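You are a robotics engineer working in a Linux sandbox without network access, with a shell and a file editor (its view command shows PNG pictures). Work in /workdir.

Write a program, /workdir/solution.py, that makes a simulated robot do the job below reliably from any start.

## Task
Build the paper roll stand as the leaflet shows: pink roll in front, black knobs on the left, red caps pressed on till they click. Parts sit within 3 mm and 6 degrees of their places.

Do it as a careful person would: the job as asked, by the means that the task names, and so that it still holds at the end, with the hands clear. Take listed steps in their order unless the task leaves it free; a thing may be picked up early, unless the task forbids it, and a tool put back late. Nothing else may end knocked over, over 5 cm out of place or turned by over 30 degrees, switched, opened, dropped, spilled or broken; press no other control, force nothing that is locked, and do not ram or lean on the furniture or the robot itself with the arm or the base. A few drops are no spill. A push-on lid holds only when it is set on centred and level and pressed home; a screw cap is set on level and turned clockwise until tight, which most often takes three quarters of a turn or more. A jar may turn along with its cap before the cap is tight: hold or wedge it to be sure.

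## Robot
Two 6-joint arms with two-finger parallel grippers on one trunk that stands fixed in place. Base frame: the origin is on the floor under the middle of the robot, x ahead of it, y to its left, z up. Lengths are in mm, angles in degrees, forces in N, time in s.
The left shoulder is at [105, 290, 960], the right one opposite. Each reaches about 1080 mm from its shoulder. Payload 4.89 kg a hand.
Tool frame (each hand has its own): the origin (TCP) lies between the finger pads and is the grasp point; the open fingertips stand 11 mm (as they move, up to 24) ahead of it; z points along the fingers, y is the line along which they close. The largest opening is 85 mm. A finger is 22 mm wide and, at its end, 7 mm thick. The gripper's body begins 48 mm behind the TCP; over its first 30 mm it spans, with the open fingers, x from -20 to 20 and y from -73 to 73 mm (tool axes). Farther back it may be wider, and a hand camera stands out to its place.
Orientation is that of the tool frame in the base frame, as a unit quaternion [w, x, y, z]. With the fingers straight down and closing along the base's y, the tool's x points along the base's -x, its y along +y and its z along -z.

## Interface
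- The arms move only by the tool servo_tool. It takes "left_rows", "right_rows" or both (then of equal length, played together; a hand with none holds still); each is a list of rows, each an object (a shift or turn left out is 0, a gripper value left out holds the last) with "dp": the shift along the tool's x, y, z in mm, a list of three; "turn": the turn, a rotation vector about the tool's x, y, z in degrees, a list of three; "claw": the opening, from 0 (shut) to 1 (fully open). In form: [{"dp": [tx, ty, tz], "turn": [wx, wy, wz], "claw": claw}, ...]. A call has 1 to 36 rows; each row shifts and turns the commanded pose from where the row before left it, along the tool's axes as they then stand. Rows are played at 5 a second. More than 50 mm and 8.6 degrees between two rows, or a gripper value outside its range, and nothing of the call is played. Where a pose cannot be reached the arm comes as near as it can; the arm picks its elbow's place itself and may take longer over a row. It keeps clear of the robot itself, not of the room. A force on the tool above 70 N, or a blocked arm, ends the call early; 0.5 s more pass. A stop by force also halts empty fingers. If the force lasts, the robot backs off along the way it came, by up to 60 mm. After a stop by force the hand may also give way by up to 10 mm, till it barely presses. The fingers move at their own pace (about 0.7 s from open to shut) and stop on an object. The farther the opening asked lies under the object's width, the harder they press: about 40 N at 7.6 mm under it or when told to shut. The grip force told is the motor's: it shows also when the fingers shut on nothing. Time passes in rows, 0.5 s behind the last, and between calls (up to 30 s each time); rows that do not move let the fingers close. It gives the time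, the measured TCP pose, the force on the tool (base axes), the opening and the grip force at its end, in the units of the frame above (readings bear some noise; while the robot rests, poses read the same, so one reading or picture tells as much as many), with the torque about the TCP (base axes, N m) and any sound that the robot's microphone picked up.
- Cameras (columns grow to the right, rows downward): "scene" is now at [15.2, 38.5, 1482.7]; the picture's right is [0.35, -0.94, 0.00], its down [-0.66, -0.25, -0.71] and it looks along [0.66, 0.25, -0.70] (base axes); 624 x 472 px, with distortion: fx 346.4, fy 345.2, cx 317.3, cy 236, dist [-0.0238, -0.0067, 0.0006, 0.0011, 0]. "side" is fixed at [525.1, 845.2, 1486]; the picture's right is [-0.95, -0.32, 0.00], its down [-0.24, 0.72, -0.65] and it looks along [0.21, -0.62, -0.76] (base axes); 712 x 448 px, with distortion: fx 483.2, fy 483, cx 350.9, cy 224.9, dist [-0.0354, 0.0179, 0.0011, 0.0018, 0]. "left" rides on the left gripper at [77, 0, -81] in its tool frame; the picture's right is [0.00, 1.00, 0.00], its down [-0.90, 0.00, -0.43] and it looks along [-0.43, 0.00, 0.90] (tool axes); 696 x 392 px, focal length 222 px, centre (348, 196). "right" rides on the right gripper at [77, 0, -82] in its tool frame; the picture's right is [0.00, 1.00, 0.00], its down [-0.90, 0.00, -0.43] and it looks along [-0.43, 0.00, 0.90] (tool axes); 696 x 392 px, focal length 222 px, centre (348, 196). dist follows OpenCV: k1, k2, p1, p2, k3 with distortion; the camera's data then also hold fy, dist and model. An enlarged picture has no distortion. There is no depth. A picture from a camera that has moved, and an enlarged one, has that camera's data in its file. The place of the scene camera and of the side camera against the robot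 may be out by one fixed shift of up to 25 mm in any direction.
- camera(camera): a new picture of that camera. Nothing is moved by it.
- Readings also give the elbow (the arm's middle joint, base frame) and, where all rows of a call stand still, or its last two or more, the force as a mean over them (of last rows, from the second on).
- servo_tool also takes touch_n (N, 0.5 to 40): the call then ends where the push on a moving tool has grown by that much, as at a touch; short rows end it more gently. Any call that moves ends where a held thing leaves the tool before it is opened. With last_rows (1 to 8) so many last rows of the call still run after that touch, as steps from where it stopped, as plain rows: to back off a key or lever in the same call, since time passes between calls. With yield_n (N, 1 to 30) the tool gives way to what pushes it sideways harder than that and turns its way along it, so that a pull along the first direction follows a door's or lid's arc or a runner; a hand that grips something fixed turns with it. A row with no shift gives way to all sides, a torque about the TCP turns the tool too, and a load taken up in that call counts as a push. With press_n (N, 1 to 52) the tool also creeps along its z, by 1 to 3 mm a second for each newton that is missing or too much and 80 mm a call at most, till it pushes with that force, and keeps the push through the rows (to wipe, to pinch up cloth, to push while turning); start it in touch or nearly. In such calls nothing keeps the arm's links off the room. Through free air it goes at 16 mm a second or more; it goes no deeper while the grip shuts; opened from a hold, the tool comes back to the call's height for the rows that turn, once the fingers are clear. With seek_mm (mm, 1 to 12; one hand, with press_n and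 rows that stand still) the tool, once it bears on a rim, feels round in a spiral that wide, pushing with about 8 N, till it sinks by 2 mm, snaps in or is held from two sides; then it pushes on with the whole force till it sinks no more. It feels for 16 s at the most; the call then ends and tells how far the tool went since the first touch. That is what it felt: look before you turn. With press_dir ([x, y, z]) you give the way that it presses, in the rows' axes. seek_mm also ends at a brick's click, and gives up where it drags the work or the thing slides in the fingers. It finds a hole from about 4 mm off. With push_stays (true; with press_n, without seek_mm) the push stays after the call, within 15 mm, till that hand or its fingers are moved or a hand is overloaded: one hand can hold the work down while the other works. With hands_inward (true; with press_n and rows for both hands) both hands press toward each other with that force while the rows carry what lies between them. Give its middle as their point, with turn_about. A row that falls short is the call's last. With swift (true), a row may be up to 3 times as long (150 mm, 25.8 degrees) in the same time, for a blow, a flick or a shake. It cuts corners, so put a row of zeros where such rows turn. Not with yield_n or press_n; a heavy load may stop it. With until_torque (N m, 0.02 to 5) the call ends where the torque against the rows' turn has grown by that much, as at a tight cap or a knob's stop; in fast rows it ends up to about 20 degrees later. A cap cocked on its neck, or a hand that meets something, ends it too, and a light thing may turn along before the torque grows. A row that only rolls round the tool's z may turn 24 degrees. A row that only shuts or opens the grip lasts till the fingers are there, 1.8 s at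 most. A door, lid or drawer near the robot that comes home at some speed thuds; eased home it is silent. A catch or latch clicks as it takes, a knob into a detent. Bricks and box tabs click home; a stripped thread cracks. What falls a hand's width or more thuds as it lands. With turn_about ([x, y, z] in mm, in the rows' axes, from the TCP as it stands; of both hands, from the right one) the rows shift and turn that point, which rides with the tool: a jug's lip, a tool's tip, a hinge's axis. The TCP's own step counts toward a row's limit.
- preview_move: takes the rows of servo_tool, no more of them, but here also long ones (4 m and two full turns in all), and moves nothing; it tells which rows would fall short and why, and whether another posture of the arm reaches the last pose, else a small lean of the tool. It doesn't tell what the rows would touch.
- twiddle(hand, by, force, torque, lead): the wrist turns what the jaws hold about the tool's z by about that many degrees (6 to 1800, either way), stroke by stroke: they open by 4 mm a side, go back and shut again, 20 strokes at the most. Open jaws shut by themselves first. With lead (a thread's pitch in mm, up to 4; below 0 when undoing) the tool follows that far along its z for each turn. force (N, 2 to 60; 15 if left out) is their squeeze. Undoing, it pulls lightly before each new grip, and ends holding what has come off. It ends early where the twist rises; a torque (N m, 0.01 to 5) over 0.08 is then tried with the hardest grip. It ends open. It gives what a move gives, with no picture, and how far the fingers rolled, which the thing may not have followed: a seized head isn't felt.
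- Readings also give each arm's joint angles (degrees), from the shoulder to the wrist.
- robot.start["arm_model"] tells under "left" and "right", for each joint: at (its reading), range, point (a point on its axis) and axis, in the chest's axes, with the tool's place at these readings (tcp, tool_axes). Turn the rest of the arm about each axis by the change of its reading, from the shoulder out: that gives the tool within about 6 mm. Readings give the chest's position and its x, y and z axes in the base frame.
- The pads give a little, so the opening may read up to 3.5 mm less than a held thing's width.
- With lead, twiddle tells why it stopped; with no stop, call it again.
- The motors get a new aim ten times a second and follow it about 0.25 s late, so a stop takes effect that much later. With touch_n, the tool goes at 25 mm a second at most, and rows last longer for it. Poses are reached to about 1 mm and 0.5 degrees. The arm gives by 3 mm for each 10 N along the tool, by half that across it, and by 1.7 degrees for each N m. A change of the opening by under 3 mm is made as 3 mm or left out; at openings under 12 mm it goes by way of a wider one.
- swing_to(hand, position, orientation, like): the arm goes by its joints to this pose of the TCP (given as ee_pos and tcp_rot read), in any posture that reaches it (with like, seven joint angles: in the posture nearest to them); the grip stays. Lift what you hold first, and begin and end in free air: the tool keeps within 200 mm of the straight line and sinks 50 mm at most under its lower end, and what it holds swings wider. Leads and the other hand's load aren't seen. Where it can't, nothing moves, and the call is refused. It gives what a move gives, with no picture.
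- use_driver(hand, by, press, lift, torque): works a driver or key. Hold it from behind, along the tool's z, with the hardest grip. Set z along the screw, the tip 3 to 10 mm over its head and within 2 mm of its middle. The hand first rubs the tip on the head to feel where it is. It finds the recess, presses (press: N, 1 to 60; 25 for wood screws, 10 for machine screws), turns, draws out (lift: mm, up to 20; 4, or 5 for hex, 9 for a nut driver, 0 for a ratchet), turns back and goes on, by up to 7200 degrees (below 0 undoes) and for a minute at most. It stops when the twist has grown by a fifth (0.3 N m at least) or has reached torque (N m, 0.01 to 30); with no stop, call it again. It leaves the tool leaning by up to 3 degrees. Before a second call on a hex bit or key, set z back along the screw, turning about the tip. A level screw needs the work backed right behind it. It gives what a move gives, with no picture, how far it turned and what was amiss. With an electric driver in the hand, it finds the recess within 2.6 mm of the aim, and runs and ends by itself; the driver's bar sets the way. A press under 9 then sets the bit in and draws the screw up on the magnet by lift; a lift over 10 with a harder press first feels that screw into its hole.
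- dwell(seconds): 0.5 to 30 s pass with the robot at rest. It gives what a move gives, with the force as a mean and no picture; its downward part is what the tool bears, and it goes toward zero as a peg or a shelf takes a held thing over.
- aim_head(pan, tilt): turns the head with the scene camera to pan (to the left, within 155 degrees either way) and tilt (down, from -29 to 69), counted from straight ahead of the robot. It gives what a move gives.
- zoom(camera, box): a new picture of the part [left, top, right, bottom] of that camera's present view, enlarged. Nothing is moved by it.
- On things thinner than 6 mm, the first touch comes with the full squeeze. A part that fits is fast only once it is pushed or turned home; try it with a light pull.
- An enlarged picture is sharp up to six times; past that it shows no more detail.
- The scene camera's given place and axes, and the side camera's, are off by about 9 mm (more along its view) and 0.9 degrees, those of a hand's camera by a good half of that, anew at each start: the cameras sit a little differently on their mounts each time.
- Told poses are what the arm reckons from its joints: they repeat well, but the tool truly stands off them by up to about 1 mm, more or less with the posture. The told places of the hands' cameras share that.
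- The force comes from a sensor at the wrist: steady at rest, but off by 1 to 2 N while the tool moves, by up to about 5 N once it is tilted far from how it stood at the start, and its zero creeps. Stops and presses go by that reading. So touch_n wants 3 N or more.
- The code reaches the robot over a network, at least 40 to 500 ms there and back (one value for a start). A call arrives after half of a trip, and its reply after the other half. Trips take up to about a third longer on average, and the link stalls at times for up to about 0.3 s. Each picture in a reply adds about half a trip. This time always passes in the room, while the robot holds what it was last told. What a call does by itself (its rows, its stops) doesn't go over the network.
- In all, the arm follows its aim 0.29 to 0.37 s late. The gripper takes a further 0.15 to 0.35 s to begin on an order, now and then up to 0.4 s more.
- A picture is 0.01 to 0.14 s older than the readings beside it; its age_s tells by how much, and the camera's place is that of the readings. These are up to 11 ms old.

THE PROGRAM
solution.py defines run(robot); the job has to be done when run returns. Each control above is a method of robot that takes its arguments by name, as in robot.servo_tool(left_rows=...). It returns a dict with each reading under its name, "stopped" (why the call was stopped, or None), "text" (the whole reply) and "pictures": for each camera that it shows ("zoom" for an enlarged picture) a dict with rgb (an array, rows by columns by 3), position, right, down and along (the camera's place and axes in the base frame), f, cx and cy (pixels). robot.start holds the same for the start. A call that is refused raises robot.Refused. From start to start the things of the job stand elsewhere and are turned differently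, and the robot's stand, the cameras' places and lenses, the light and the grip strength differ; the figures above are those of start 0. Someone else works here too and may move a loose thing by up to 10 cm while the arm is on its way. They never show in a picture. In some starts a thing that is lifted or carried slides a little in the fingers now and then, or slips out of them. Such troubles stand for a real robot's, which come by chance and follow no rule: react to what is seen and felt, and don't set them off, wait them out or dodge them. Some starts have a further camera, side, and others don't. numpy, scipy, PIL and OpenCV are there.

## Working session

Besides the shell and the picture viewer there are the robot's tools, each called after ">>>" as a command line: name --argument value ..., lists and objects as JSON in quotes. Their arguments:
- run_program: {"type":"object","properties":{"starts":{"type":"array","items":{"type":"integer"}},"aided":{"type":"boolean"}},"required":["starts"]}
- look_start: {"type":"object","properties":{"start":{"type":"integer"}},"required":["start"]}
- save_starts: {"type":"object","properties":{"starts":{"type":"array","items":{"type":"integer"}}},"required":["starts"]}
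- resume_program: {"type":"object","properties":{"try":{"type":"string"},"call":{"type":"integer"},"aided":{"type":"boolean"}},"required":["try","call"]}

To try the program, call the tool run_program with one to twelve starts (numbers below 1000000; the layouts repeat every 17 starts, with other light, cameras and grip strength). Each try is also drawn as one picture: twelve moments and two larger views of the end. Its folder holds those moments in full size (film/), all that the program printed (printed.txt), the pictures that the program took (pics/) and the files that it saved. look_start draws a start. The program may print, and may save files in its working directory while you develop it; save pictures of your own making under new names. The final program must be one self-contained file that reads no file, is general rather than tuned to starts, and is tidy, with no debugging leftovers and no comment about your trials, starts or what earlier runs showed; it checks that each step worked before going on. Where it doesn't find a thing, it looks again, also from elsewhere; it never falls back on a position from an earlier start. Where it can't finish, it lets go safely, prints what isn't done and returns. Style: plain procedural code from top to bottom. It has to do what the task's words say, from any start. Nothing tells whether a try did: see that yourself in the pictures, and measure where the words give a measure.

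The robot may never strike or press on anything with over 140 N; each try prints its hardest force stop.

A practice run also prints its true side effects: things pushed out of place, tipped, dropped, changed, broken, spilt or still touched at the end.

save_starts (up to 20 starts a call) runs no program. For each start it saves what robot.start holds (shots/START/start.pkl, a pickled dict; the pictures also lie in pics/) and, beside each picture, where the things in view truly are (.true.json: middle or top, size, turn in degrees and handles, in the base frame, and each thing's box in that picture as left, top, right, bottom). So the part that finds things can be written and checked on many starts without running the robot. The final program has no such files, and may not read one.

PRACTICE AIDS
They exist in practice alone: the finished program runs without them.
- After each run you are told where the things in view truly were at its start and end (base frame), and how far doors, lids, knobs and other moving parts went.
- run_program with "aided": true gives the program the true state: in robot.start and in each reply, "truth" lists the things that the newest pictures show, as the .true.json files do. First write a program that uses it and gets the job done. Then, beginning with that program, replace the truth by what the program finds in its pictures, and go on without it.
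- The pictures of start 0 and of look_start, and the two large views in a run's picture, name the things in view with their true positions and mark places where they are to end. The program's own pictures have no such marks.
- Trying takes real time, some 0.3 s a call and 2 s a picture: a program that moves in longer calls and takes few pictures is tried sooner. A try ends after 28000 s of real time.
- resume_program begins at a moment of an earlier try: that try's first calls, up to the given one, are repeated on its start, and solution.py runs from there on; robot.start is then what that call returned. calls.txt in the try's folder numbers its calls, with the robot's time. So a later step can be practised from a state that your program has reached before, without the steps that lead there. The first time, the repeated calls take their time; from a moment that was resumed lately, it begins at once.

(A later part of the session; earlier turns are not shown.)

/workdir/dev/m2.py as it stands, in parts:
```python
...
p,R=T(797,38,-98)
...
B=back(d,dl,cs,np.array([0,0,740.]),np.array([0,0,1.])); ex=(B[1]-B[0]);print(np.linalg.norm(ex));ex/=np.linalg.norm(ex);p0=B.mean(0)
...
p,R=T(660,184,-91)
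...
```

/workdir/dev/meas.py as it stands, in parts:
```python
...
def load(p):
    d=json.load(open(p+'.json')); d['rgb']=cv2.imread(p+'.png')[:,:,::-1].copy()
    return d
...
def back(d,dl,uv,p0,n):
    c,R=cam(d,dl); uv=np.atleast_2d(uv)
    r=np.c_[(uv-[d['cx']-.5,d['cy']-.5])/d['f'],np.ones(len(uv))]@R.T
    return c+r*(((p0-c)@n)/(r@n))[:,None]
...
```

View /workdir/pics/leaf.png

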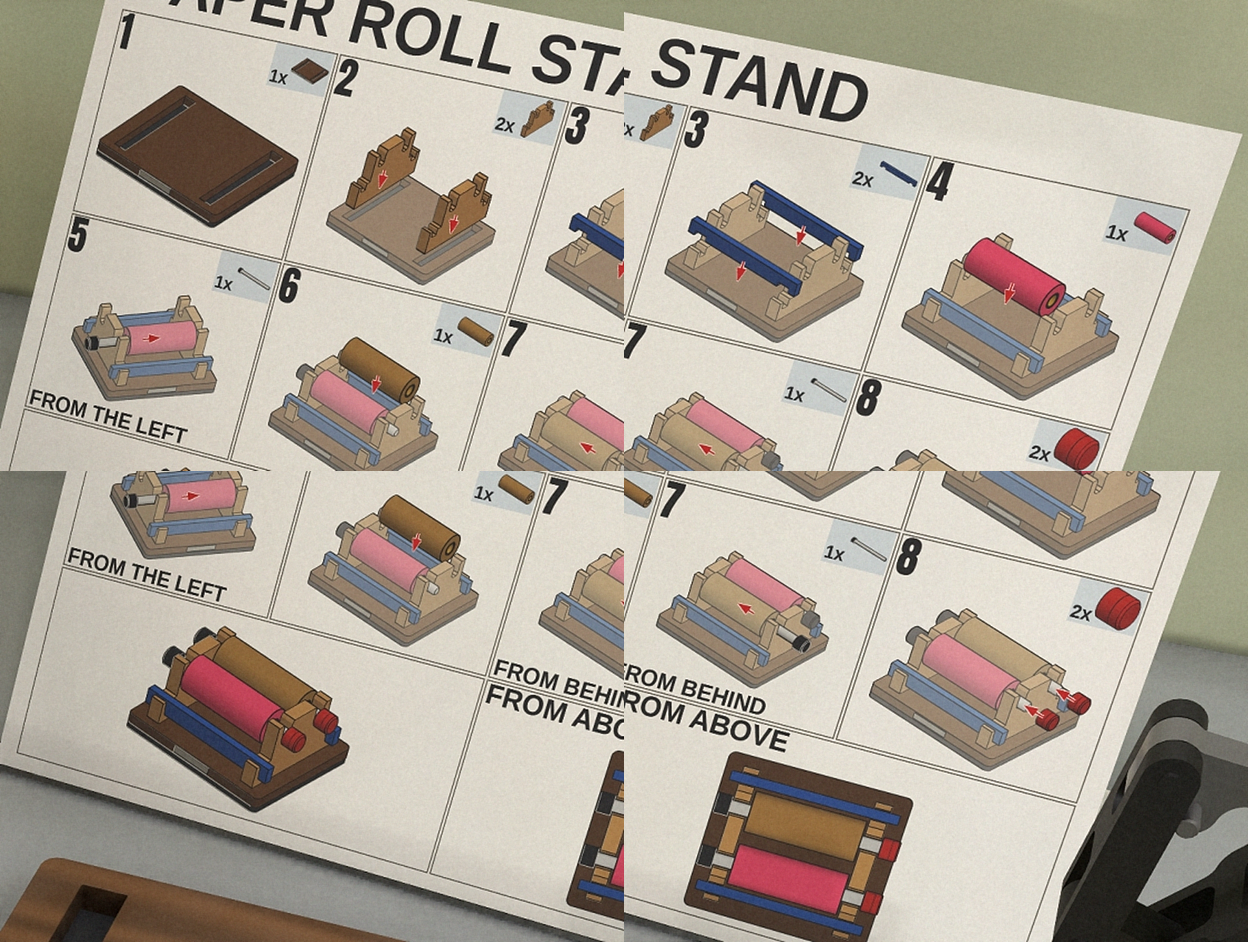

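View /workdir/pics/scenes1.png

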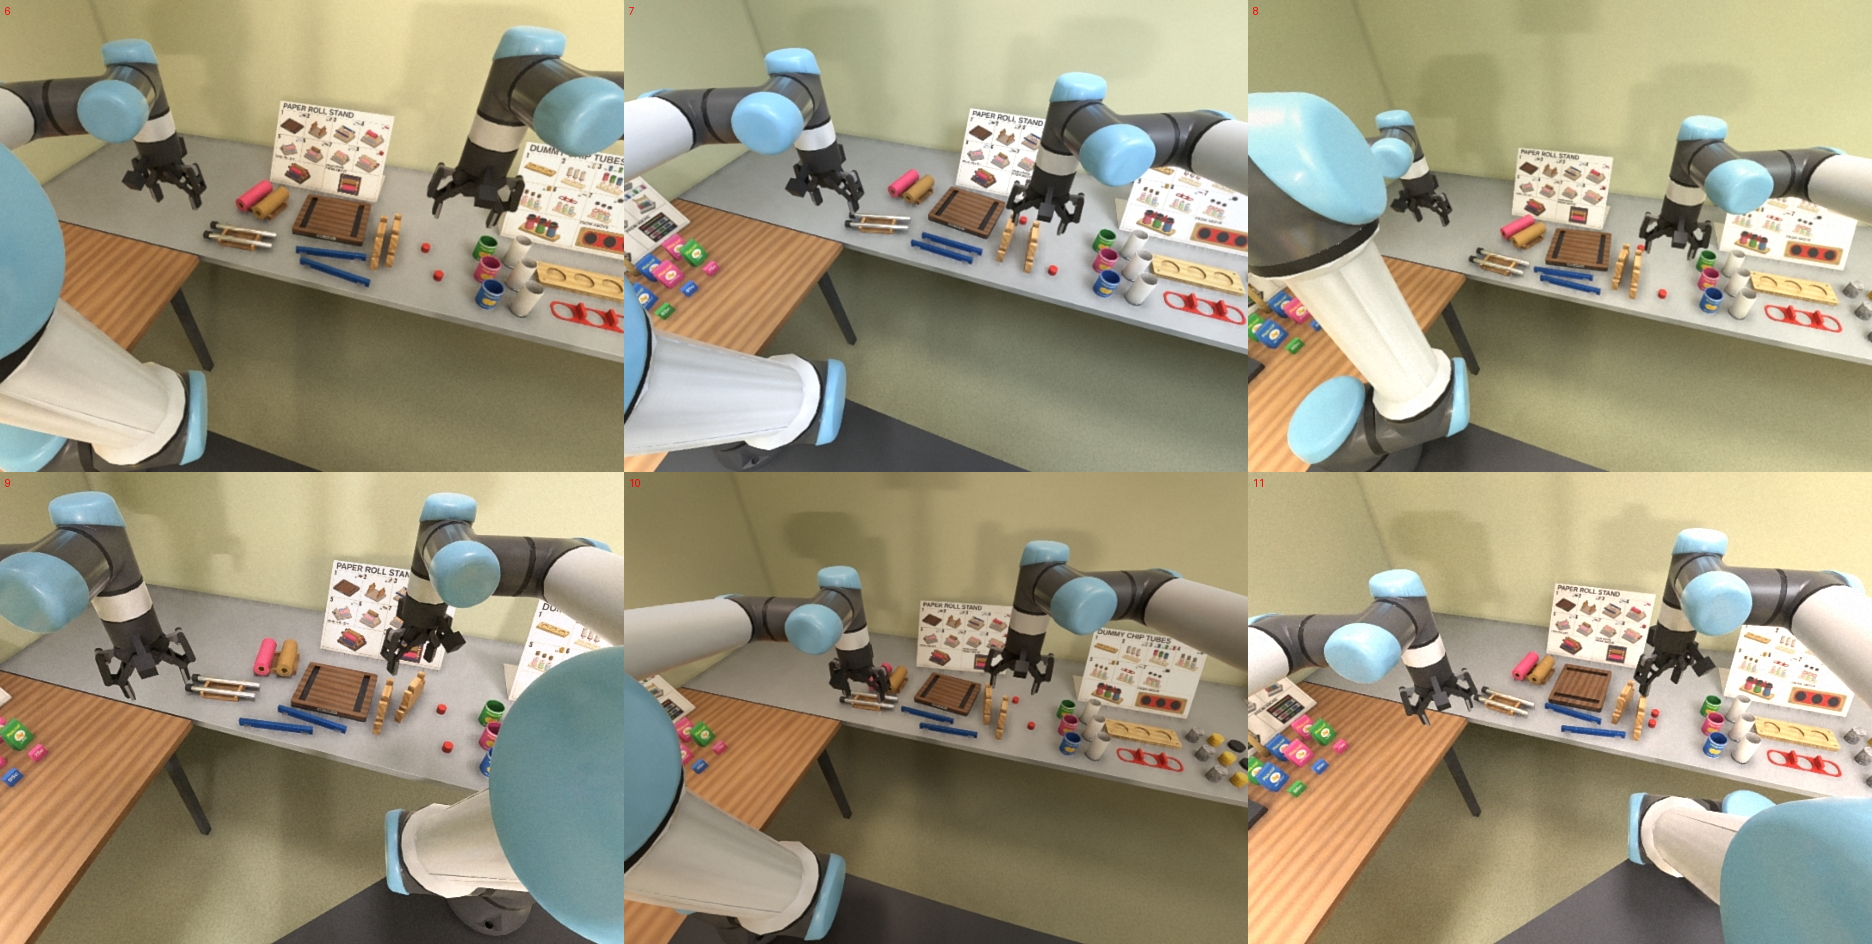

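```bash
cd /workdir; python - <<'E'
import pickle,json,pprint
st=pickle.load(open('shots/0/start.pkl','rb'))
pprint.pprint(st['arm_model'],width=200,compact=True)
print(st['text'][:3000])
print({k:v for k,v in st['pictures']['scene'].items() if k!='rgb'})
print(open('shots/0/pics/000_scene.true.json').read()[:1500])
E
ls runs/00*; cat runs/004_start0/printed.txt | head -50
```

```text
{'left': {'at': [-19.19, -7.43, 0.0, 107.24, 99.83, 90.01, -19.26],
          'axis': [[0.0, 0.0, -1.0], [-0.3288, 0.9444, 0.0], [0.0, 0.0, 0.0], [-0.3288, 0.9444, 0.0], [0.3288, -0.9444, 0.0], [0.9444, 0.3288, 0.0004], [-0.0003, -0.0004, 1.0]],
          'point': [[60.0, 420.0, 0.0], [105.4, 289.7, 0.0], [105.4, 289.7, 0.0], [10.4, 395.3, 421.4], [375.2, 522.3, 354.7], [416.9, 402.4, 354.7], [511.4, 435.3, 254.7]],
          'range': [[-170.0, 170.0], [-95.0, 112.0], [0.0, 0.0], [2.0, 164.0], [-66.0, 273.0], [-170.0, 170.0], [-175.0, 175.0]],
          'slides': [False, False, False, False, False, False, False],
          'tcp': [511.4, 435.3, 112.7],
          'tool_axes': [[-1.0, 0.0012, -0.0003], [0.0012, 1.0, 0.0004], [0.0003, 0.0004, -1.0]]},
 'right': {'at': [22.05, 14.14, 0.0, 86.74, 100.88, 89.95, 22.06],
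           'axis': [[0.0, 0.0, 1.0], [-0.3755, 0.9268, 0.0], [0.0, 0.0, 0.0], [-0.3755, 0.9268, 0.0], [0.3755, -0.9268, 0.0], [-0.9268, -0.3755, 0.0], [-0.0004, 0.0008, -1.0]],
           'point': [[60.0, -420.0, 0.0], [8.2, -292.1, 0.0], [8.2, -292.1, 0.0], [153.6, -374.5, 412.1], [510.4, -230.0, 338.1], [462.7, -112.3, 338.1], [555.4, -74.7, 238.1]],
           'range': [[-170.0, 170.0], [-95.0, 112.0], [0.0, 0.0], [2.0, 164.0], [-66.0, 273.0], [-170.0, 170.0], [-175.0, 175.0]],
           'slides': [False, False, False, False, False, False, False],
           'tcp': [555.3, -74.5, 96.1],
           'tool_axes': [[-1.0, 0.0002, 0.0004], [0.0002, 1.0, 0.0008], [-0.0004, 0.0008, -1.0]]}}
t: 0.0
left_ee_pos: [511.4, 435.2, 1072.8]
left_tcp_rot: [0.0, 0.001, 1.0, 0.0]
left_force: [0.0, 0.0, 0.0]
left_wrist_torque: [0.0, 0.0, 0.0]
left_gripper_width: 85.2
left_grip_force: 0.0
left_joint angles: [-19.2, -7.4, 0.0, 107.2, 99.8, 90.0, -19.3]
left_elbow: [11.0, 395.0, 1381.1]
right_ee_pos: [555.3, -74.8, 1055.9]
right_tcp_rot: [0.0, 0.0, 1.0, 0.0]
right_force: [0.0, 0.0, 0.0]
right_wrist_torque: [0.0, 0.0, 0.0]
right_gripper_width: 85.2
right_grip_force: 0.1
right_joint angles: [22.1, 14.1, 0.0, 86.7, 100.9, 89.9, 22.1]
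right_elbow: [153.1, -374.8, 1371.9]
chest position: [0.0, 0.1, 960.0]
chest axes: [[1.0, -0.0004, 0.0], [0.0004, 1.0, 0.0], [0.0, 0.0, 1.0]]
head pan, tilt: [20.8, 44.8]
{'position': array([  15.2,   38.5, 1482.7]), 'right': array([ 0.3548, -0.935 ,  0.    ]), 'down': array([-0.6591, -0.2501, -0.7093]), 'along': array([ 0.6632,  0.2516, -0.7049]), 'f': 346.4, 'cx': 317.3, 'cy': 236.0, 'fy': 345.2, 'dist': array([-0.0238, -0.0067,  0.0006,  0.0011,  0.    ]), 'model': 'radial', 'age_s': 0.031}
{"time_s": 0.0, "things": [{"name": "roll stand base", "centre": [820.0, 215.0, 752.0], "size": [230.0, 200.0, 24.0], "yaw": -91.0, "tilt": 0, "foot_top_z": [740.0, 764.0], "box": [319, 190, 407, 251]}, {"name": "slotted side", "centre": [798.0, 38.0, 787.0], "size": [20.0, 170.0, 95.0], "yaw": -98.0, "tilt": 0, "foot_top_z": [740.0, 835.0], "box": [406, 204, 434, 259]}, {"name": "notched bar", "centre": [661.0, 184.0, 751.0], "size": [212.0, 12.0, 22.0], "yaw": -91.0, "tilt": 0, "foot_top_z": [740.0, 762.0], "box": [323, 242, 397, 270]}, {"name": "slotted side", "centre": [732.0, -10.0, 787.0], "size": [20.0, 170.0, 95.0], "yaw": -90.0, "tilt": 0, "foot_top_z": [740.0, 835.0], "box": [423, 222, 446, 282]}, {"name": "notched bar", "centre": [692.0, 220.0, 751.0], "size": [212.0, 12.0, 22.0], "yaw": -90.0, "tilt": 0, "foot_top_z": [740.0, 762.0], "box": [316, 233, 387, 258]}, {"name": "pink bag paper roll", "centre": [880.0, 499.0, 775.0], "size": [52.0, 52.0, 140.0], "yaw": -114.0, "tilt": 90, "foot_top_z": [749.0, 801.0], "box": [269, 167, 310, 198]}, {"name": "spindle", "centre": [652.0, 503.0, 762.0], "size": [26.0, 26.0, 222.0], "yaw": 9.0, "tilt": 90, "foot_top_z": [749.0, 775.0], "box": [222, 219, 293, 235]}, {"name": "brown bag paper roll", "centre": [849.0, 431.0, 775.0], "size":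 [52.0, 52.0, 140.0], "yaw": -114.0, "tilt": 90, "foot_top_z": [749.0, 801.0], "box": [284, 176, 325, 208]}, {"name": "spindle", "centre": [699.0, 511.0, 762.0], "size": [26.0, 26.0, 222.0], "
runs/002_start0:
calls.txt
film
film.png
pics
printed.txt
solution.py

runs/003_start0:
calls.txt
film
film.png
pics
printed.txt
solution.py

runs/004_start0:
calls.txt
film
film.png
pics
printed.txt
solution.py

runs/005_start0:
cal.pkl
calls.txt
film
film.png
pics
printed.txt
solution.py

runs/005_start1:
cal.pkl
calls.txt
film
film.png
pics
printed.txt
solution.py

runs/005_start5:
cal.pkl
calls.txt
film
film.png
pics
printed.txt
solution.py

runs/005_start8:
cal.pkl
calls.txt
film
film.png
pics
printed.txt
solution.py
move left [820.7 319.1 890. ] -> [820.4 319.2 889.6] ang 0.23 F [-0.6, 0.1, 0.0] w 34.4 None t 2.5
[820.6, 319.5, 890.0] [0.002, 0.01, 1.0, 0.002] [0.1, -0.2, 0.1] 34.4
[820.6, 319.5, 890.0] [0.002, 0.01, 1.0, 0.002] [0.4, -0.4, 0.1] 34.4
[820.6, 319.5, 890.0] [0.002, 0.01, 1.0, 0.002] [0.0, -0.2, 0.1] 34.4
move left [820.7 319.1 790. ] -> [821.  318.6 790.1] ang 0.23 F [0.3, 0.3, -0.1] w 34.4 None t 7.0
move left [820.7 319.1 755. ] -> [820.9 319.  773.2] ang 0.26 F [-0.4, 0.1, 1.0] w 34.4 stopped in row 6 (left hand): the force on the tool changed by as much as was asked; the commanded pose now lies on the row's line, as far along as the tool got t 8.9
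t: 8.9
left_ee_pos: [820.9, 319.0, 773.2]
left_tcp_rot: [-0.002, 0.01, 1.0, -0.001]
left_force: [-0.4, 0.1, 1.0]
left_wrist_torque: [0.0, 0.01, 0.0]
left_gripper_width: 34.4
left_grip_force: 0.1
left_joint angles: [-2.5, 50.6, 0.0, 72.6, 122.9, 89.9, -3.6]
left_elbow: [388.0, 428.1, 1230.0]
right_ee_pos: [555.1, -74.5, 1055.9]
right_tcp_rot: [0.0, 0.0, 1.0, 0.0]
right_force: [-0.4, -0.2, 0.4]
right_wrist_torque: [0.03, -0.05, 0.0]
right_gripper_width: 85.2
right_grip_force: 0.0
right_joint angles: [22.1, 14.1, 0.0, 86.8, 100.9, 89.9, 22.1]
right_elbow: [153.1, -375.0, 1372.0]
left joints allow a turn about the tool's z of: [170.0, -170.0]
chest position: [0.0, 0.1, 960.0]
chest axes: [[1.0, 0.0, 0.0], [0.0, 1.0, 0.0], [0.0, 0.0, 1.0]]
head pan, tilt: [20.8, 44.8]
stopped in row 6 (left hand): the force on the tool changed by as much as was asked; the commanded pose now lies on the row's line, as far along as the tool got
move left [820.9 319.  776.2] -> [820.7 319.1 776.3] ang 0.23 F [0.1, -0.1, -0.4] w 34.4 None t 9.9
move left [820.9 319.  776.2] -> [820.7 319.1 776.4] ang 0.37 F [0.5, 0.2, -0.3] w 21.6 None t 11.4
39.9
move left [820.9 313.  776.2] -> [821.1 316.3 776.5] ang 0.22 F [-2.0, 9.4, 2.0] w 21.6 None t 12.8
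[0.16, 0.1, -0.23] 39.7
move left [820.9 307.  776.2] -> [820.7 307.5 776.4] ang 0.3 F [-1.4, 9.8, 1.9] w 21.6 None t 14.3
[0.16, 0.01, -0.02] 39.5
move left [820.9 301.  776.2] -> [820.9 301.2 776.2] ang 0.13 F [-0.7, 9.7, 2.6] w 21.6 None t 15.6
[0.2, 0.01, 0.12] 39.6
move left [820.9 295.  776.2] -> [820.7 294.4 776.4] ang 0.17 F [-0.8, 9.2, 1.3] w 21.6 None t 16.9
[0.16, 0.02, 0.09] 39.5
move left [820.9 289.  776.2] -> [820.9 289.4 776.1] ang 0.17 F [-1.1, 10.2, 2.6] w 21.6 None t 17.9
[0.14, 0.09, -0.01] 40.1
move left [820.9 295.  776.2] -> [820.9 289.6 776.1] ang 0.26 F [-1.4, -2.7, 1.8] w 21.6 None t 19.0
[0.16, -0.01, 0.02] 39.9
move left [820.9 301.  776.2] -> [820.6 298.1 775.9] ang 0.79 F [-0.8, -10.0, 3.0] w 21.6 None t 20.5
[0.09, 0.12, 0.07] 39.9
move left [820.9 307.  776.2] -> [820.6 306.6 775.8] ang 0.45 F [-0.6, -9.7, 2.9] w 21.6 None t 21.8
[-0.14, -0.06, -0.01] 40.2
move left [820.9 313.  776.2] -> [820.5 313.9 775.9] ang 0.37 F [-2.1, -8.2, 0.8] w 21.6 None t 23.1
[-0.13, 0.15, -0.1] 39.9
move left [820.9 319.  776.2] -> [821.1 318.9 775.9] ang 0.45 F [-0.8, -9.1, 1.2] w 21.6 None t 24.1
```

```bash
mkdir -p /workdir/src; cd /workdir; cat > src/a_shapes.py <<'E'
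"""Builds the paper roll stand: sides, bars, pink roll, brown roll, caps.

Lengths are in mm, angles in degrees, forces in N.  Poses are 4x4 matrices in the robot's base frame.
The stand's own frame has its origin under the middle of the base board, x to the right and y to the back.
"""
import itertools

import cv2
import numpy as np
from scipy.ndimage import map_coordinates
from scipy.spatial import ConvexHull
from scipy.spatial.transform import Rotation


class Trouble(Exception):
    """A step did not work out."""


W = {}  # what is known in this run: the robot, its readings, the parts


# ---------------------------------------------------------------- poses

X, Y, Z = np.eye(3)
inv = np.linalg.inv
norm = np.linalg.norm


def unit(v):
    v = np.asarray(v, float)
    return v / np.maximum(norm(v, axis=-1, keepdims=True), 1e-9)


def shift(*v):
    T = np.eye(4)
    T[:3, 3] = np.ravel(v)
    return T


def turn(axis, angle=1.0):
    T = np.eye(4)
    T[:3, :3] = Rotation.from_rotvec(np.radians(angle) * np.asarray(axis, float)).as_matrix()
    return T


def frame(origin, z, y):
    """The pose at origin with its z along z and its y as near to y as it can be."""
    z = unit(z)
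    y = unit(y - z * np.dot(y, z))
    T = shift(origin)
    T[:3, :3] = np.c_[np.cross(y, z), y, z]
    return T


def apply(T, points):
    return np.asarray(points, float) @ T[:3, :3].T + T[:3, 3]


def rotvec(T):
    return np.degrees(Rotation.from_matrix(T[:3, :3]).as_rotvec())


def heading(v):
    return np.degrees(np.arctan2(v[1], v[0]))


def wrap(angle, period=360):
    return (angle + period / 2) % period - period / 2


def apart(A, B):
    """Distance and angle between two poses."""
    return norm(A[:3, 3] - B[:3, 3]), norm(rotvec(inv(A) @ B))


def between(A, B, count, extra_turn=0):
    """Poses from A (left out) to B; the turn about the vertical may be made longer by extra_turn."""
    q = Rotation.from_matrix(B[:3, :3] @ A[:3, :3].T).as_quat()
    yaw = wrap(2 * np.degrees(np.arctan2(q[2], q[3])))
    lean = rotvec(turn(Z, -yaw) @ B @ inv(A))
    poses = []
    for t in np.arange(1, count + 1) / count:
        T = turn(Z, t * (yaw + extra_turn)) @ turn(lean, t) @ A
        T[:3, 3] = A[:3, 3] + t * (B[:3, 3] - A[:3, 3])
        poses.append(T)
    return poses


# ---------------------------------------------------------------- shapes of the parts and of the gripper

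def box(x0, x1, y0, y1, z0, z1):
    low, high = np.array([x0, y0, z0], float), np.array([x1, y1, z1], float)
    return None, (low + high) / 2, abs(high - low) / 2


def rod(axis, start, end, radius):
    half = np.full(3, float(radius))
    half[axis] = abs(end - start) / 2
    return axis, np.eye(3)[axis] * (start + end) / 2, half


BOTH = (-1, 1)
SOLIDS = {
    'base': [box(-115, 115, -100, 100, 0, 10), box(-72.6, 72.6, -100, 100, 0, 24)]
    + [box(93.4 * s, 115 * s, -100, 100, 0, 24) for s in BOTH]
    + [box(-115, 115, 85.4 * s, 100 * s, 0, 24) for s in BOTH],
    'side': [box(-10, 10, -w, w, 0, top) for w, top in ((85, 33), (64.5, 45), (55, 68), (25.3, 95))]
    + [box(-10, 10, a * s, b * s, 0, top) for a, b, top in ((77.5, 85, 45), (42.7, 55, 95)) for s in BOTH],
    'bar': [box(-106, 106, -6, 6, 8, 22), box(-72.4, 72.4, -6, 6, 0, 22)]
    + [box(93.6 * s, 106 * s, -6, 6, 0, 22) for s in BOTH],
    'pink': [rod(0, -70, 70, 26)],
    'brown': [rod(0, -70, 70, 26)],
    'spindle': [rod(0, -20, 0, 13), rod(0, -1, 202, 8)],
    'cap': [rod(0, 0, 22, 13)],
    'rest': [box(-60, 60, -40, 40, 0, 22)],
    'cradle': [box(-50, 50, -70, 70, 0, 18)],
    'leaflet': [box(-230, 230, 0, 150, 0, 30), box(-230, 230, 25, 150, 0, 120), box(-230, 230, 50, 150, 0, 275)],
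}
SIDE_PROFILE = [(23.05, 95), (25.35, 90.5), (25.35, 72.3), (29.7, 68), (38.3, 68), (42.65, 72.3), (42.65, 90.5),
                (44.95, 95), (55, 95), (55, 45), (63.5, 45), (64.5, 43.5), (64.5, 33), (77.5, 33), (77.5, 43.5),
                (78.5, 45), (85, 45), (85, 0.6)]
BAR_PROFILE = [(106, 22), (106, 0), (94.6, 0), (93.6, 2), (93.6, 8), (72.4, 8), (72.4, 2), (71.4, 0)]
WIDTH = {'side': 20, 'bar': 12, 'pink': 52, 'brown': 52, 'spindle': 26, 'cap': 26}

SIDE_X, SIDE_Z = 83, 10  # the places of the parts in the stand's frame
BAR_Y, BAR_Z = 71, 35
AXLE_Y, AXLE_Z = 34, 86
KNOB_X, CAP_X = -94, 94


def fingertip(opening):
    """How far the fingertips stand ahead of the TCP."""
    return np.sqrt(57.15 ** 2 - (opening / 2 - 5.2) ** 2) - 32.8


def gripper_solids(opening):
    h, tip = opening / 2, fingertip(opening)
    solids = [box(-15, 15, -42, 42, -105, -48), rod(2, -200, -101, 39), box(-55, -30, -13, 13, -121, -83)]
    for s in BOTH:
        solids += [box(-11, 11, s * h, s * (h + 7.3), tip - 37.5, tip),
                   box(-7.5, 7.5, s * (h + 6), s * (h + 13.7), tip - 37.5, tip - 6.5),
                   box(-14, 14, s * (h + 1), s * (h + 32), tip - 52, tip - 35),
                   box(-19, 19, s * 9, s * max(h + 32, 67), -95, tip - 45)]
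    return solids


def skin(solids, fine=5.0):
    """Points on the surfaces of solids, closer together on small ones."""
    points = []
    for axis, centre, half in solids:
        gap = fine * (1 if half.min() < 8 else 2.2)
        grid = np.stack(np.meshgrid(*[np.linspace(-1, 1, int(np.ceil(2 * h / gap)) + 1) for h in half]), -1)
        grid = grid[abs(grid).max(-1) == 1]
        if axis is not None:
            across = np.arange(3) != axis
            grid[:, across] = unit(grid[:, across]) * abs(grid[:, across]).max(1, keepdims=True)
        points.append(centre + grid * half)
    return np.vstack(points)


SKIN = {kind: skin(solids) for kind, solids in SOLIDS.items()}
HAND_SKIN = {}


def hand_skin(opening):
    key = int(round(opening))
    if key not in HAND_SKIN:
        HAND_SKIN[key] = skin(gripper_solids(key) + [box(35, 98, -13, 13, -116, -84)])
    return HAND_SKIN[key]


def distance(solids, points):
    """Signed distance from points to the nearest of the solids."""
    nearest = np.full(len(points), np.inf)
    for axis, centre, half in solids:
        p = points - centre
        d = abs(p) - half
        if axis is not None:
            d = np.c_[d[:, axis], norm(np.delete(p, axis, 1), axis=1) - half[axis - 1]]
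        nearest = np.minimum(nearest, norm(np.maximum(d, 0), axis=1) + np.minimum(d.max(1), 0))
    return nearest


def blocked(solids, eye, points, grow):
    """For each point, whether one of the solids, grown by that much, lies between it and the eye."""
    ray = points - eye
    ray[abs(ray) < 1e-9] = 1e-9
    hit = np.zeros(len(points), bool)
    for axis, centre, half in solids:
        start, size = eye - centre, half + grow
        a, b = (-size - start) / ray, (size - start) / ray
        enter, leave = np.minimum(a, b).max(1), np.maximum(a, b).min(1)
        if axis is not None:
            o, d = np.delete(start, axis), np.delete(ray, axis, 1)
            length = (d * d).sum(1)
            middle = -(d @ o) / length
            room = middle ** 2 - (o @ o - size[axis - 1] ** 2) / length
            root = np.sqrt(np.maximum(room, 0))
            enter, leave = np.maximum(enter, middle - root), np.minimum(leave, middle + root)
        hit |= (enter < leave) & (enter < 1) & (leave > 0)
    return hit


def gap_to_parts(points, skip=(), limit=40.0):
    """The least distance from points to the known things, at most limit."""
    least = limit
    for name, part in W['parts'].items():
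        if name not in skip:
            local = apply(inv(part['T']), points)
            shell = SKIN[part['kind']]
            near = ((local > shell.min(0) - limit) & (local < shell.max(0) + limit)).all(1)
            if near.any():
                least = min(least, distance(SOLIDS[part['kind']], local[near]).min())
    return least


E
cat > src/b_motion.py <<'E'
# ---------------------------------------------------------------- the arms

HANDS = ('left', 'right')
UPPER_ARM, FOREARM, WRIST_OFFSET, WRIST_LINK, WRIST_TO_TCP = 425, 392, 134, 100, 242


def other(hand):
    return HANDS[hand == 'left']


def shoulder(hand):
    return np.array(W['model'][hand]['point'][0]) + W['chest']


def posture(hand, T):
    """Reach to spare, the roll of the last joint, and the places of the wrist's two joints."""
    side = 1 if hand == 'left' else -1
    z = T[:3, 2]
    wrist = T[:3, 3] - WRIST_TO_TCP * z
    out = wrist - shoulder(hand)
    pan = np.arctan2(out[1], out[0]) + side * np.arcsin(min(1, WRIST_OFFSET / norm(out[:2])))
    ahead, across = np.array([np.cos(pan), np.sin(pan), 0]), np.array([-np.sin(pan), np.cos(pan), 0])
    link = np.cross(z, across)
    if norm(link) < 0.35:
        return -100.0, 0.0, wrist, wrist
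    link = unit(link)
    joint = out - WRIST_LINK * link
    spare = UPPER_ARM + FOREARM - np.hypot(joint @ ahead, joint[2])
    roll = np.degrees(np.arctan2(np.cross(T[:3, 0], link) @ z, -link @ T[:3, 0]))
    return spare, roll, wrist, wrist - WRIST_LINK * link


def spare_reach(hand, T):
    spare, roll = posture(hand, T)[:2]
    return min(spare, 2 * (170 - abs(roll)))


def drawn_in(hand, T, spare=10):
    """The pose T, brought toward the shoulder if it lies out of reach."""
    for _ in range(6):
        lack = spare - posture(hand, T)[0]
        if lack < 0.5:
            break
        T = shift(unit((shoulder(hand) - T[:3, 3]) * [1, 1, 0]) * lack) @ T
    return T


def clearance(hand, T, opening, skip=(), limit=40.0):
    """The least distance of the gripper and the wrist from the table and the known things."""
    points = apply(T, hand_skin(opening))
    joints = np.array(posture(hand, T)[2:])
    wrist = min(gap_to_parts(joints, skip, limit + 70), joints[:, 2].min() - W['table']) - 70
    return min(gap_to_parts(points, skip, limit), wrist, points[:, 2].min() - W['table'] + 2)


def take_in(reply):
    W['reply'] = reply
    for hand in HANDS:
        w, x, y, z = reply[hand + '_tcp_rot']
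        T = shift(reply[hand + '_ee_pos'])
        T[:3, :3] = Rotation.from_quat([x, y, z, w]).as_matrix()
        arm = W[hand]
        arm.update(T=T, opening=reply[hand + '_gripper_width'], force=np.array(reply[hand + '_force'], float))
        for name, in_hand in arm['load'].items():
            W['parts'][name]['T'] = T @ in_hand
    return reply


def call(control, **arguments):
    try:
        reply = take_in(getattr(W['robot'], control)(**arguments))
    except W['robot'].Refused as refusal:
        raise Trouble(f'{control} was refused: {refusal}')
    dev_call(control, arguments, reply)  # DEV
    return reply


def rows_for(start, poses):
    rows = []
    for T in poses:
        step = inv(start) @ T
        rows.append({'dp': step[:3, 3].tolist(), 'turn': rotvec(step).tolist()})
        start = T
    return rows


def settle_aim(hand, weight):
    """Rows start from the commanded pose, which is not told: keep an estimate of it near the readings."""
    arm = W[hand]
    error = inv(arm['aim']) @ arm['T']
    arm['aim'] = arm['aim'] @ shift(weight * error[:3, 3]) @ turn(rotvec(error), weight)


def play(hand, poses, opening=None, loaded=False, **options):
    """Moves the tool through closely spaced poses; returns why it was stopped, if it was."""
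    arm = W[hand]
    poses = list(poses) + [poses[-1]] * (0 if options else 2)
    for first in range(0, len(poses), 36):
        batch = poses[first:first + 36]
        rows = rows_for(arm['aim'], batch)
        if opening is not None:
            rows[0]['claw'] = float(np.clip(opening / 85, 0, 1))
        reply = call('servo_tool', **{hand + '_rows': rows}, **options)
        arm['aim'] = batch[-1]
        if reply['stopped'] or 'press_n' in options:
            arm['aim'], arm['samples'] = arm['T'], 0
            return reply['stopped']
    if not loaded:
        far_off = apart(arm['aim'], arm['T'])[0] > 3
        arm['samples'] = 1 if far_off else min(arm['samples'] + 1, 6)
        settle_aim(hand, 1 / arm['samples'])
    return None


def spaced(A, B, step, extra_turn=0):
    length, angle = apart(A, B)
    angle = abs(extra_turn) + angle
    return between(A, B, int(max(length / step, angle / min(7, step / 4), 0.5) + 0.999), extra_turn)


def slide(hand, T, step=20.0, **options):
    """Straight to T."""
    return play(hand, spaced(W[hand]['aim'], T, step), **options)


def set_fingers(hand, opening):
    call('servo_tool', **{hand + '_rows': [{'claw': float(np.clip(opening / 85, 0, 1))}, {}, {}]})


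def room_at(hand, T, opening):
    """Clearance of the hand and of what it carries, with the tool at T."""
    load = W[hand]['load']
    room = clearance(hand, T, opening, load, 25)
    for name, in_hand in load.items():
        points = apply(T @ in_hand, SKIN[W['parts'][name]['kind']][::3])
        room = min(room, gap_to_parts(points, load, 25), points[:, 2].min() - W['table'])
    return room


def route(hand, goal, opening):
    """Legs up, across and down to the goal, no higher than it takes to keep clear of the known things."""
    start = W[hand]['aim']
    ends = min(room_at(hand, start, opening), room_at(hand, goal, opening))
    step = 30 if W[hand]['load'] else 45
    lowest = min(start[2, 3], goal[2, 3])
    for rise in (0, 30, 60, 90, 130, 170, 220, 280):
        up, over = (drawn_in(hand, shift(0, 0, max(0, lowest + rise - T[2, 3])) @ T, 5) for T in (start, goal))
        for extra_turn in (0, 360, -360):
            across = [drawn_in(hand, T, 5) for T in spaced(up, over, step * 0.8, extra_turn)]
            rolls = np.array([posture(hand, T)[1] for T in [start] + across + [goal]])
            if abs(np.diff(rolls)).max() < 90 and abs(rolls[1:]).max() < 173:
                break
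        else:
            continue
        wanted = min(18, ends - 1) if rise == 0 else 18
        if all(room_at(hand, T, opening) > wanted for T in [up] + across):
            legs = [spaced(start, up, step), across, spaced(over, goal, step)]
            if all(room_at(hand, T, opening) > min(5, ends - 1) for T in legs[0] + legs[2]):
                return [leg for leg, a in zip(legs, (start, up, over)) if max(apart(a, leg[-1])) > 0.2]
    raise Trouble(f'no clear way for the {hand} hand')


def travel(hand, goal, opening=None):
    """Goes to the goal through free air."""
    widest = max(W[hand]['opening'], opening or 0)
    legs = route(hand, goal, widest)
    for leg in legs:
        if play(hand, leg, opening):
            raise Trouble(f'the {hand} hand was stopped on its way')
    if not legs and opening is not None:
        set_fingers(hand, opening)
    if apart(W[hand]['T'], goal)[0] > 8:
        raise Trouble(f'the {hand} hand fell short of its goal')


E
grep -n "def \|L+=\|L=" dev/m5.py | head -20; python - <<'E'
import pickle,numpy as np
from scipy.spatial.transform import Rotation as Rot
M=np.array([[0,-.9028,-.4301],[1,0,0],[0,-.4301,.9028]])
np.set_printoptions(suppress=True,precision=3)
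for s in (0,5):
  for h,S,p in pickle.load(open(f'runs/005_start{s}/cal.pkl','rb'))[::3]:
    q=S[h+'_tcp_rot'];R=Rot.from_quat([q[1],q[2],q[3],q[0]]).as_matrix()
    C=np.c_[p['right'],p['down'],p['along']]
    print(s,h,np.degrees(Rot.from_matrix(R.T@C@M.T).as_rotvec()),R.T@(p['position']-S[h+'_ee_pos']))
E
```

```text
4:L=pickle.load(open(f'../runs/005_start0/cal.pkl','rb'))
11:def model(x):
13:    L=[((-105,-100),(105,-100)),((-105,100),(105,100)),((-115,-90),(-115,90)),((115,-90),(115,90))]
14:    for s in(-1,1): L+=[((s*gi,-gl+2),(s*gi,gl-2)),((s*go,-gl+2),(s*go,gl-2)),((s*(gi+2),gl),(s*(go-2),gl)),((s*(gi+2),-gl),(s*(go-2),-gl))]
22:  L=pickle.load(open(f'../runs/005_start{s}/cal.pkl','rb'))
42:            def res(x,split=False):
0 left [ 0.043 -0.033  0.069] [ 77.999  -0.556 -80.8  ]
0 left [ 0.017 -0.052  0.048] [ 77.052  -1.434 -80.92 ]
0 left [0.085 0.043 0.048] [ 78.37    0.2   -81.453]
0 left [0.097 0.005 0.122] [ 78.3     0.057 -80.8  ]
0 left [-0.042  0.032  0.148] [ 78.837   0.069 -80.96 ]
0 right [-0.022 -0.073 -0.004] [ 76.491  -1.159 -81.463]
0 right [-0.035  0.073  0.076] [ 77.644   0.48  -81.585]
0 right [ 0.002 -0.067  0.105] [ 76.451   0.002 -81.855]Traceback (most recent call last):
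  File "<stdin>", line 7, in <module>
KeyError: 'g_tcp_rot'
```

```bash
cd /workdir; cat > src/c_vision.py <<'E'
# ---------------------------------------------------------------- pictures

MOUNT = frame([77, 0, -81], [-0.4301, 0, 0.9028], [-0.9028, 0, -0.4301])
FOCAL, COLUMNS, ROWS = 222.0, 696, 392
ON_TABLE = np.eye(6)[[0, 1, 5]]  # freedoms of a fit: shifts along, then turns about the three axes
ON_LEVEL = np.eye(6)[[0, 1, 2, 5]]
ANY_WAY = np.eye(6)


def make_view(picture, hand=None):
    rgb = np.asarray(picture['rgb'])
    f, cx, cy = picture['f'], picture['cx'] - 0.5, picture['cy'] - 0.5
    if picture.get('dist') is not None:
        lens = np.array([[f, 0, cx], [0, picture.get('fy', f), cy], [0, 0, 1]])
        rgb = cv2.undistort(rgb, lens, np.array(picture['dist']), None, np.array([[f, 0, cx], [0, f, cy], [0, 0, 1]]))
    view = {'f': f, 'centre': np.array([cx, cy]), 'size': np.array(rgb.shape[1::-1]), 'hand': hand,
            'image': cv2.GaussianBlur(rgb.astype(np.float32), (0, 0), 0.8)}
    if hand:
        view.update(tool=W[hand]['T'], opening=W[hand]['opening'], T=W[hand]['T'] @ W[hand]['mount'])
    else:
        view['T'] = frame(picture['position'], picture['along'], np.array(picture['down']))
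    dev_view(view, rgb)  # DEV
    return view


def project(view, points):
    q = (points - view['T'][:3, 3]) @ view['T'][:3, :3]
    depth = np.maximum(q[..., 2], 1.0)
    return view['f'] * q[..., :2] / depth[..., None] + view['centre'], depth


def in_picture(view, pixels, border=3):
    return ((pixels > border) & (pixels < view['size'] - 1 - border)).all(-1)


def snap(hand, points=None, margin=12.0):
    """A picture of the hand's camera, enlarged round the points if some are given."""
    if points is not None:
        whole = {'T': W[hand]['T'] @ W[hand]['mount'], 'f': FOCAL, 'centre': np.array([COLUMNS, ROWS]) / 2}
        pixels, depth = project(whole, np.asarray(points))
        pad = (margin * FOCAL / depth)[:, None]
        low = np.clip((pixels - pad).min(0), 0, [COLUMNS, ROWS])
        high = np.clip((pixels + pad).max(0), 0, [COLUMNS, ROWS])
        half = np.array([COLUMNS, ROWS]) / 2 * max(*((high - low) / [COLUMNS, ROWS]), 0.2)
        if half[0] < 0.45 * COLUMNS:
            middle = np.clip((low + high) / 2, half, [COLUMNS, ROWS] - half)
            corners = [int(round(v)) for v in (*(middle - half), *(middle + half))]
            return make_view(call('zoom', camera=hand, box=corners)['pictures']['zoom'], hand)
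    return make_view(call('camera', camera=hand)['pictures'][hand], hand)


def along_lines(lines, gap):
    """Points and directions along straight edges."""
    points, directions = [np.zeros((0, 3))], [np.zeros((0, 3))]
    for a, b in np.array(lines, float):
        count = max(1, int(round(norm(b - a) / gap)))
        points.append(a + (b - a) * ((np.arange(count) + 0.5) / count)[:, None])
        directions.append(np.tile(unit(b - a), (count, 1)))
    return np.vstack(points), np.vstack(directions)


def along_circles(circles, gap):
    """Points and directions along circles round the x axis."""
    points, directions = [], []
    for x, radius in circles:
        a = np.linspace(0, 2 * np.pi, int(2 * np.pi * radius / gap), endpoint=False)
        points.append(np.c_[np.full(len(a), x), radius * np.cos(a), radius * np.sin(a)])
        directions.append(np.c_[0 * a, -np.sin(a), np.cos(a)])
    return np.vstack(points), np.vstack(directions)


def plate_edges(half_profile, half_thickness, order):
    """Edges of a plate with a mirrored profile; order sorts (across, along, up) into (x, y, z)."""
    profile = half_profile + [(-a, b) for a, b in half_profile[::-1]]
    lines = [((-half_thickness, *p), (half_thickness, *p)) for p in profile]
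    for p, q in zip(profile, profile[1:] + profile[:1]):
        if norm(np.subtract(p, q)) > 5.5:
            lines += [((s * half_thickness, *p), (s * half_thickness, *q)) for s in BOTH]
    return along_lines(np.array(lines)[..., order], 3.5)


def base_edges():
    lines = []
    for s in BOTH:
        lines += [((-106, 100 * s, z), (106, 100 * s, z)) for z in (0, 24)]
        lines += [((115 * s, -91, z), (115 * s, 91, z)) for z in (0, 24)]
        lines += [((x * s, -84, 24), (x * s, 84, 24)) for x in (72.65, 93.45)]
        lines += [((74 * s, 85.43 * t, 24), (92 * s, 85.43 * t, 24)) for t in BOTH]
    return along_lines(lines, 5)


def finger_edges(opening):
    h, lines = opening / 2, []
    for s in BOTH:
        lines += [((-10.88, s * h, -18.6), (-10.88, s * h, 5.4)), ((-6, s * h, 11.36), (6, s * h, 11.36)),
                  ((10.88, s * (h + 6.69), -23.6), (10.88, s * (h + 6.69), 5.4)),
                  ((10.88, s * (h + 1.6), -23.6), (10.88, s * (h + 1.6), 5.4)),
                  ((10.88, s * (h + 2), -25.97), (10.88, s * (h + 6.5), -25.97)),
                  ((9.58, s * (h + 1.5), 10.06), (9.58, s * (h + 6), 10.06))]
    return along_lines(lines, 1.0)


ROLL_EDGES = along_circles([(70 * s, r) for s in BOTH for r in (26, 9.5)], 3)
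EDGES = {'base': base_edges(), 'side': plate_edges(SIDE_PROFILE, 10, [0, 1, 2]),
         'bar': plate_edges(BAR_PROFILE, 6, [1, 0, 2]), 'pink': ROLL_EDGES, 'brown': ROLL_EDGES,
         'spindle': along_circles([(-19.5, 12.5), (0, 13), (200, 8)], 2), 'cap': along_circles([(0, 13), (21.5, 12.5)], 2)}


def outline(kind, T, view, skip=None):
    """The edges of a part at T that the view shows; with skip, other known things hide them too."""
    if kind == 'fingers':
        points, directions = finger_edges(view['opening'])
        return apply(T, points), directions @ T[:3, :3].T
    points, directions = EDGES[kind]
    eye = apply(inv(T), view['T'][:3, 3])
    for axis, centre, half in SOLIDS[kind]:
        if axis is not None and norm(eye[1:]) > half[1] + 1:
            around = heading(eye[1:]) + np.degrees(np.arccos(half[1] / norm(eye[1:]))) * np.array(BOTH)
            rim = half[1] * np.c_[np.cos(np.radians(around)), np.sin(np.radians(around))]
            lines = [((centre[0] - half[0] + 2, *p), (centre[0] + half[0] - 2, *p)) for p in rim]
            more = along_lines(lines, 2 if half[0] < 20 else 4)
            points, directions = np.vstack([points, more[0]]), np.vstack([directions, more[1]])
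    seen = ~blocked(SOLIDS[kind], eye, points, -0.7 if kind in ('spindle', 'cap') else -0.25)
    points, directions = apply(T, points[seen]), directions[seen] @ T[:3, :3].T
    seen = ~hidden(view, points, skip)
    return points[seen], directions[seen]


def hidden(view, points, skip):
    covers = [(gripper_solids(view['opening']), view['tool'], 1.2)] if view['hand'] else []
    if skip is not None:
        covers += [(SOLIDS[p['kind']], p['T'], 0.6) for name, p in W['parts'].items()
                   if name not in skip and p['kind'] in EDGES]
    out = ~in_picture(view, project(view, points)[0])
    for solids, T, grow in covers:
        back = inv(T)
        out |= blocked(solids, apply(back, view['T'][:3, 3]), apply(back, points), grow)
    return out


def edge_normals(view, points, directions):
    pixels, depth = project(view, points)
    tangent = unit(project(view, points + 0.1 * directions)[0] - pixels)
    return pixels, tangent[..., ::-1] * [-1, 1], depth


def edge_offsets(view, pixels, normals, reach):
    """How far along each normal the picture's nearest strong edge lies, and whether there is one."""
    steps = np.arange(-int(2 * reach) - 3, int(2 * reach) + 3.1) / 2
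    spots = pixels[:, None] + steps[:, None] * normals[:, None]
    colours = np.stack([map_coordinates(view['image'][..., k], [spots[..., 1], spots[..., 0]], order=1, mode='nearest')
                        for k in range(3)], -1)
    slope = norm(colours[:, 2:] - colours[:, :-2], axis=-1)
    a, b, c, steps = slope[:, :-2], slope[:, 1:-1], slope[:, 2:], steps[2:-2]
    merit = np.where((b >= a) & (b > c) & (b > 4.5), np.sqrt(b) * np.exp(-(steps / reach) ** 2), 0)
    best = np.arange(len(pixels)), merit.argmax(1)
    a, b, c = a[best], b[best], c[best]
    return steps[best[1]] + 0.25 * (a - c) / np.minimum(a - 2 * b + c, -1e-6), merit[best] > 0


def fit(kind, T, views, freedom=ON_TABLE, skip=None, axes=None, reaches=(5, 3.5, 2.5, 1.5, 1, 1)):
    """Moves a part's pose until its edges lie on those in the views; gives the pose and the share that agree.

    The freedoms count along the given axes (a pose, whose origin is the pivot), else upright at the part.
    """
    agree = 0.0
    axes = shift(T[:3, 3]) if axes is None else axes
    shifts, turns = freedom[:, :3] @ axes[:3, :3].T, freedom[:, 3:] @ axes[:3, :3].T
    for reach in reaches:
        slopes, offsets, scales, total = [], [], [], 0
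        for view in views:
            points, directions = outline(kind, T, view, skip)
            if len(points) < 5:
                continue
            pixels, normals, depth = edge_normals(view, points, directions)
            span = max(1.5, reach * view['f'] / np.median(depth))
            offset, found = edge_offsets(view, pixels, normals, span)
            speeds = shifts[:, None] + np.cross(np.radians(turns)[:, None], points - axes[:3, 3])
            slope = 100 * ((project(view, points + 0.01 * speeds)[0] - pixels) * normals).sum(-1).T
            slopes.append(slope[found])
            offsets.append(offset[found])
            scales.append(np.full(found.sum(), max(0.45, span / 4)))
            total += len(points)
        if sum(map(len, offsets)) < 12:
            return T, 0.0
        slopes, offsets, scales = np.vstack(slopes), np.concatenate(offsets), np.concatenate(scales)
        change = np.zeros(len(freedom))
        for narrow in (2.0, 1.4, 1.0, 1.0):
            weights = 1 / (1 + ((offsets - slopes @ change) / (narrow * scales)) ** 2)
            weighted = slopes.T * weights
            change = np.linalg.solve(weighted @ slopes + 0.5 * np.eye(len(freedom)), weighted @ offsets)
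        T = shift(axes[:3, 3] + change @ shifts) @ turn(change @ turns) @ shift(-axes[:3, 3]) @ T
        agree = (abs(offsets - slopes @ change) < 1.5 * scales).sum() / total
    return T, agree


def edge_map(view, blur):
    """The picture's edges as a field of doubled angles, each of about unit strength."""
    if ('edges', blur) not in view:
        gx, gy = (cv2.Sobel(view['image'], cv2.CV_32F, *d, scale=1 / 8) for d in ((1, 0), (0, 1)))
        xx, yy, xy = (gx * gx).sum(-1), (gy * gy).sum(-1), (gx * gy).sum(-1)
        strength = xx + yy
        field = np.dstack([xx - yy, 2 * xy]) / (strength + 0.3 * cv2.dilate(strength, np.ones((5, 5))) + 30)[..., None]
        view['edges', blur] = cv2.GaussianBlur(field, (0, 0), blur)
    return view['edges', blur]


def sample(view, image, pixels):
    spots = np.clip(np.rint(pixels), 0, view['size'] - 1).astype(int)
    return image[spots[..., 1], spots[..., 0]]


def edge_scores(view, points, directions, offsets, blur):
    """For each of many offsets of the points, the sum of how well they lie on the picture's edges."""
    n = edge_normals(view, points + offsets.mean(0), directions)[1]
    doubled = np.c_[n[:, 0] ** 2 - n[:, 1] ** 2, 2 * n[:, 0] * n[:, 1]]
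    pixels = project(view, points + offsets[:, None])[0]
    return ((sample(view, edge_map(view, blur), pixels) * doubled).sum(-1) * in_picture(view, pixels)).sum(1)


def calibrate_camera(hand):
    """Finds how the hand's camera sits on its mount from a picture of the open fingers."""
    W[hand]['mount'] = MOUNT
    view = make_view(call('zoom', camera=hand, box=[174, 196, 522, 392])['pictures']['zoom'], hand)
    tool = view['tool']
    points, directions = outline('fingers', tool, view)
    offsets = np.array(list(itertools.product(np.arange(-16, 16.1, 1.0), repeat=3)))
    scores = np.concatenate([edge_scores(view, points[::2], directions[::2], part, 2.0)
                             for part in np.array_split(offsets, 12)])
    fits = [fit('fingers', shift(offsets[k]) @ tool, [view], ANY_WAY, reaches=(1.2, 1, 0.8, 0.6, 0.5, 0.4, 0.4, 0.4))
            for k in np.argsort(-scores)[:8]]
    seen_at, agree = max(fits, key=lambda result: result[1])
    W[hand]['mount'] = inv(seen_at) @ view['T']
    log('camera', hand, (inv(MOUNT) @ W[hand]['mount'])[:3, 3], rotvec(inv(MOUNT) @ W[hand]['mount']), agree)  # DEV
    return agree > 0.6 and apart(MOUNT, W[hand]['mount'])[1] < 4


E
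cat > src/y_dev.py <<'E'
import pickle, time  # DEV
DEV = {'views': [], 'log': None, 'tag': ''}  # DEV
np.set_printoptions(suppress=True, precision=2, linewidth=200)  # DEV


def log(*words):  # DEV
    if DEV['log'] is None: DEV['log'] = open('log.txt', 'w')  # DEV
    words = [round(float(w), 2) if isinstance(w, (float, np.floating)) else w for w in words]  # DEV
    print(f"[{W.get('reply', {}).get('t', 0):.0f}|{DEV.get('n', 0)}]", *words, file=DEV['log'], flush=True)  # DEV


def dev_call(control, arguments, reply):  # DEV
    DEV['n'] = DEV.get('n', 0) + 1  # DEV
    if reply.get('truth'): DEV['truth'] = reply['truth']  # DEV
    extra = [l for l in reply['text'].split('\n') if l and not l.startswith(('t:', 'left_', 'right_', 'chest', 'head pan', 'left joints', 'right joints'))]  # DEV
    if control == 'servo_tool' and (extra or len(arguments) > 1):  # DEV
        h = 'left' if 'left_rows' in arguments else 'right'  # DEV
        log('   ', h, {k: v for k, v in arguments.items() if 'rows' not in k}, W[h]['T'][:3, 3], 'F', W[h]['force'], 'w', W[h]['opening'], ' | '.join(extra).replace('; the commanded pose now lies on the row\'s line, as far along as the tool got', '')[:330])  # DEV


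def dev_view(view, rgb):  # DEV
    if DEV.get('off'): return  # DEV
    d = {k: v for k, v in view.items() if k != 'image'}  # DEV
    d.update(png=cv2.imencode('.png', rgb)[1], truth=DEV.get('truth'), parts={n: dict(p) for n, p in W.get('parts', {}).items()}, n=DEV.get('n', 0), table=W.get('table'))  # DEV
    view['id'] = d['id'] = len(DEV['views']); DEV['views'].append(0)  # DEV
    with open('views.pkl', 'ab') as f: pickle.dump(d, f)  # DEV


E
cat > dev/build.py <<'E'
import sys,glob,re
final='final' in sys.argv
tail=[a for a in sys.argv[1:] if a.endswith('.py')]
files=sorted(f for f in glob.glob('/workdir/src/*.py') if not (tail and f.split('/')[-1].startswith('z_')))
src=''.join(open(f).read() for f in files+tail)
if final:
    src='\n'.join(l for l in src.split('\n') if not l.rstrip().endswith('# DEV'))
    src=re.sub(r'\n{4,}','\n\n\n',src).rstrip('\n')+'\n'
open('/workdir/solution.py','w').write(src)
open('/workdir/dev/sol.py','w').write(src)
compile(src,'solution.py','exec'); print(len(src.split('\n')),'lines')
E
cat > dev/t_survey.py <<'E'
def run(robot):
    W.update(robot=robot, parts={}, table=740.0, model=robot.start['arm_model'], chest=np.array(robot.start['chest position']))
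    for hand in HANDS: W[hand] = {'load': {}, 'samples': 1, 'mount': MOUNT}
    take_in(robot.start); DEV['truth'] = robot.start['truth']
    for hand in HANDS: W[hand]['aim'] = W[hand]['T']
    make_view(robot.start['pictures']['scene'])
    b = [t for t in robot.start['truth'] if t['name'] == 'roll stand base'][0]
    c = np.array(b['centre']) * [1, 1, 0]
    hand = min(HANDS, key=lambda h: norm((c - shoulder(h))[:2]))
    for h in HANDS: calibrate_camera(h)
    idle = other(hand)
    travel(idle, frame(shoulder(idle) + [420, 0, 130], -Z, Y))
    deep = turn(Z, heading(c) + wrap(b['yaw'] - heading(c), 90))[:3, 0]
    left = np.cross(Z, deep)
    for lat in (230, 0, -200):
        T = drawn_in(hand, frame(c + lat * left - 90 * deep + 970 * Z, -Z, left), 20)
        travel(hand, T)
        snap(hand)
    print(open('log.txt').read()[-300:])
E
python dev/build.py dev/t_survey.py
```

```text
676 lines
```

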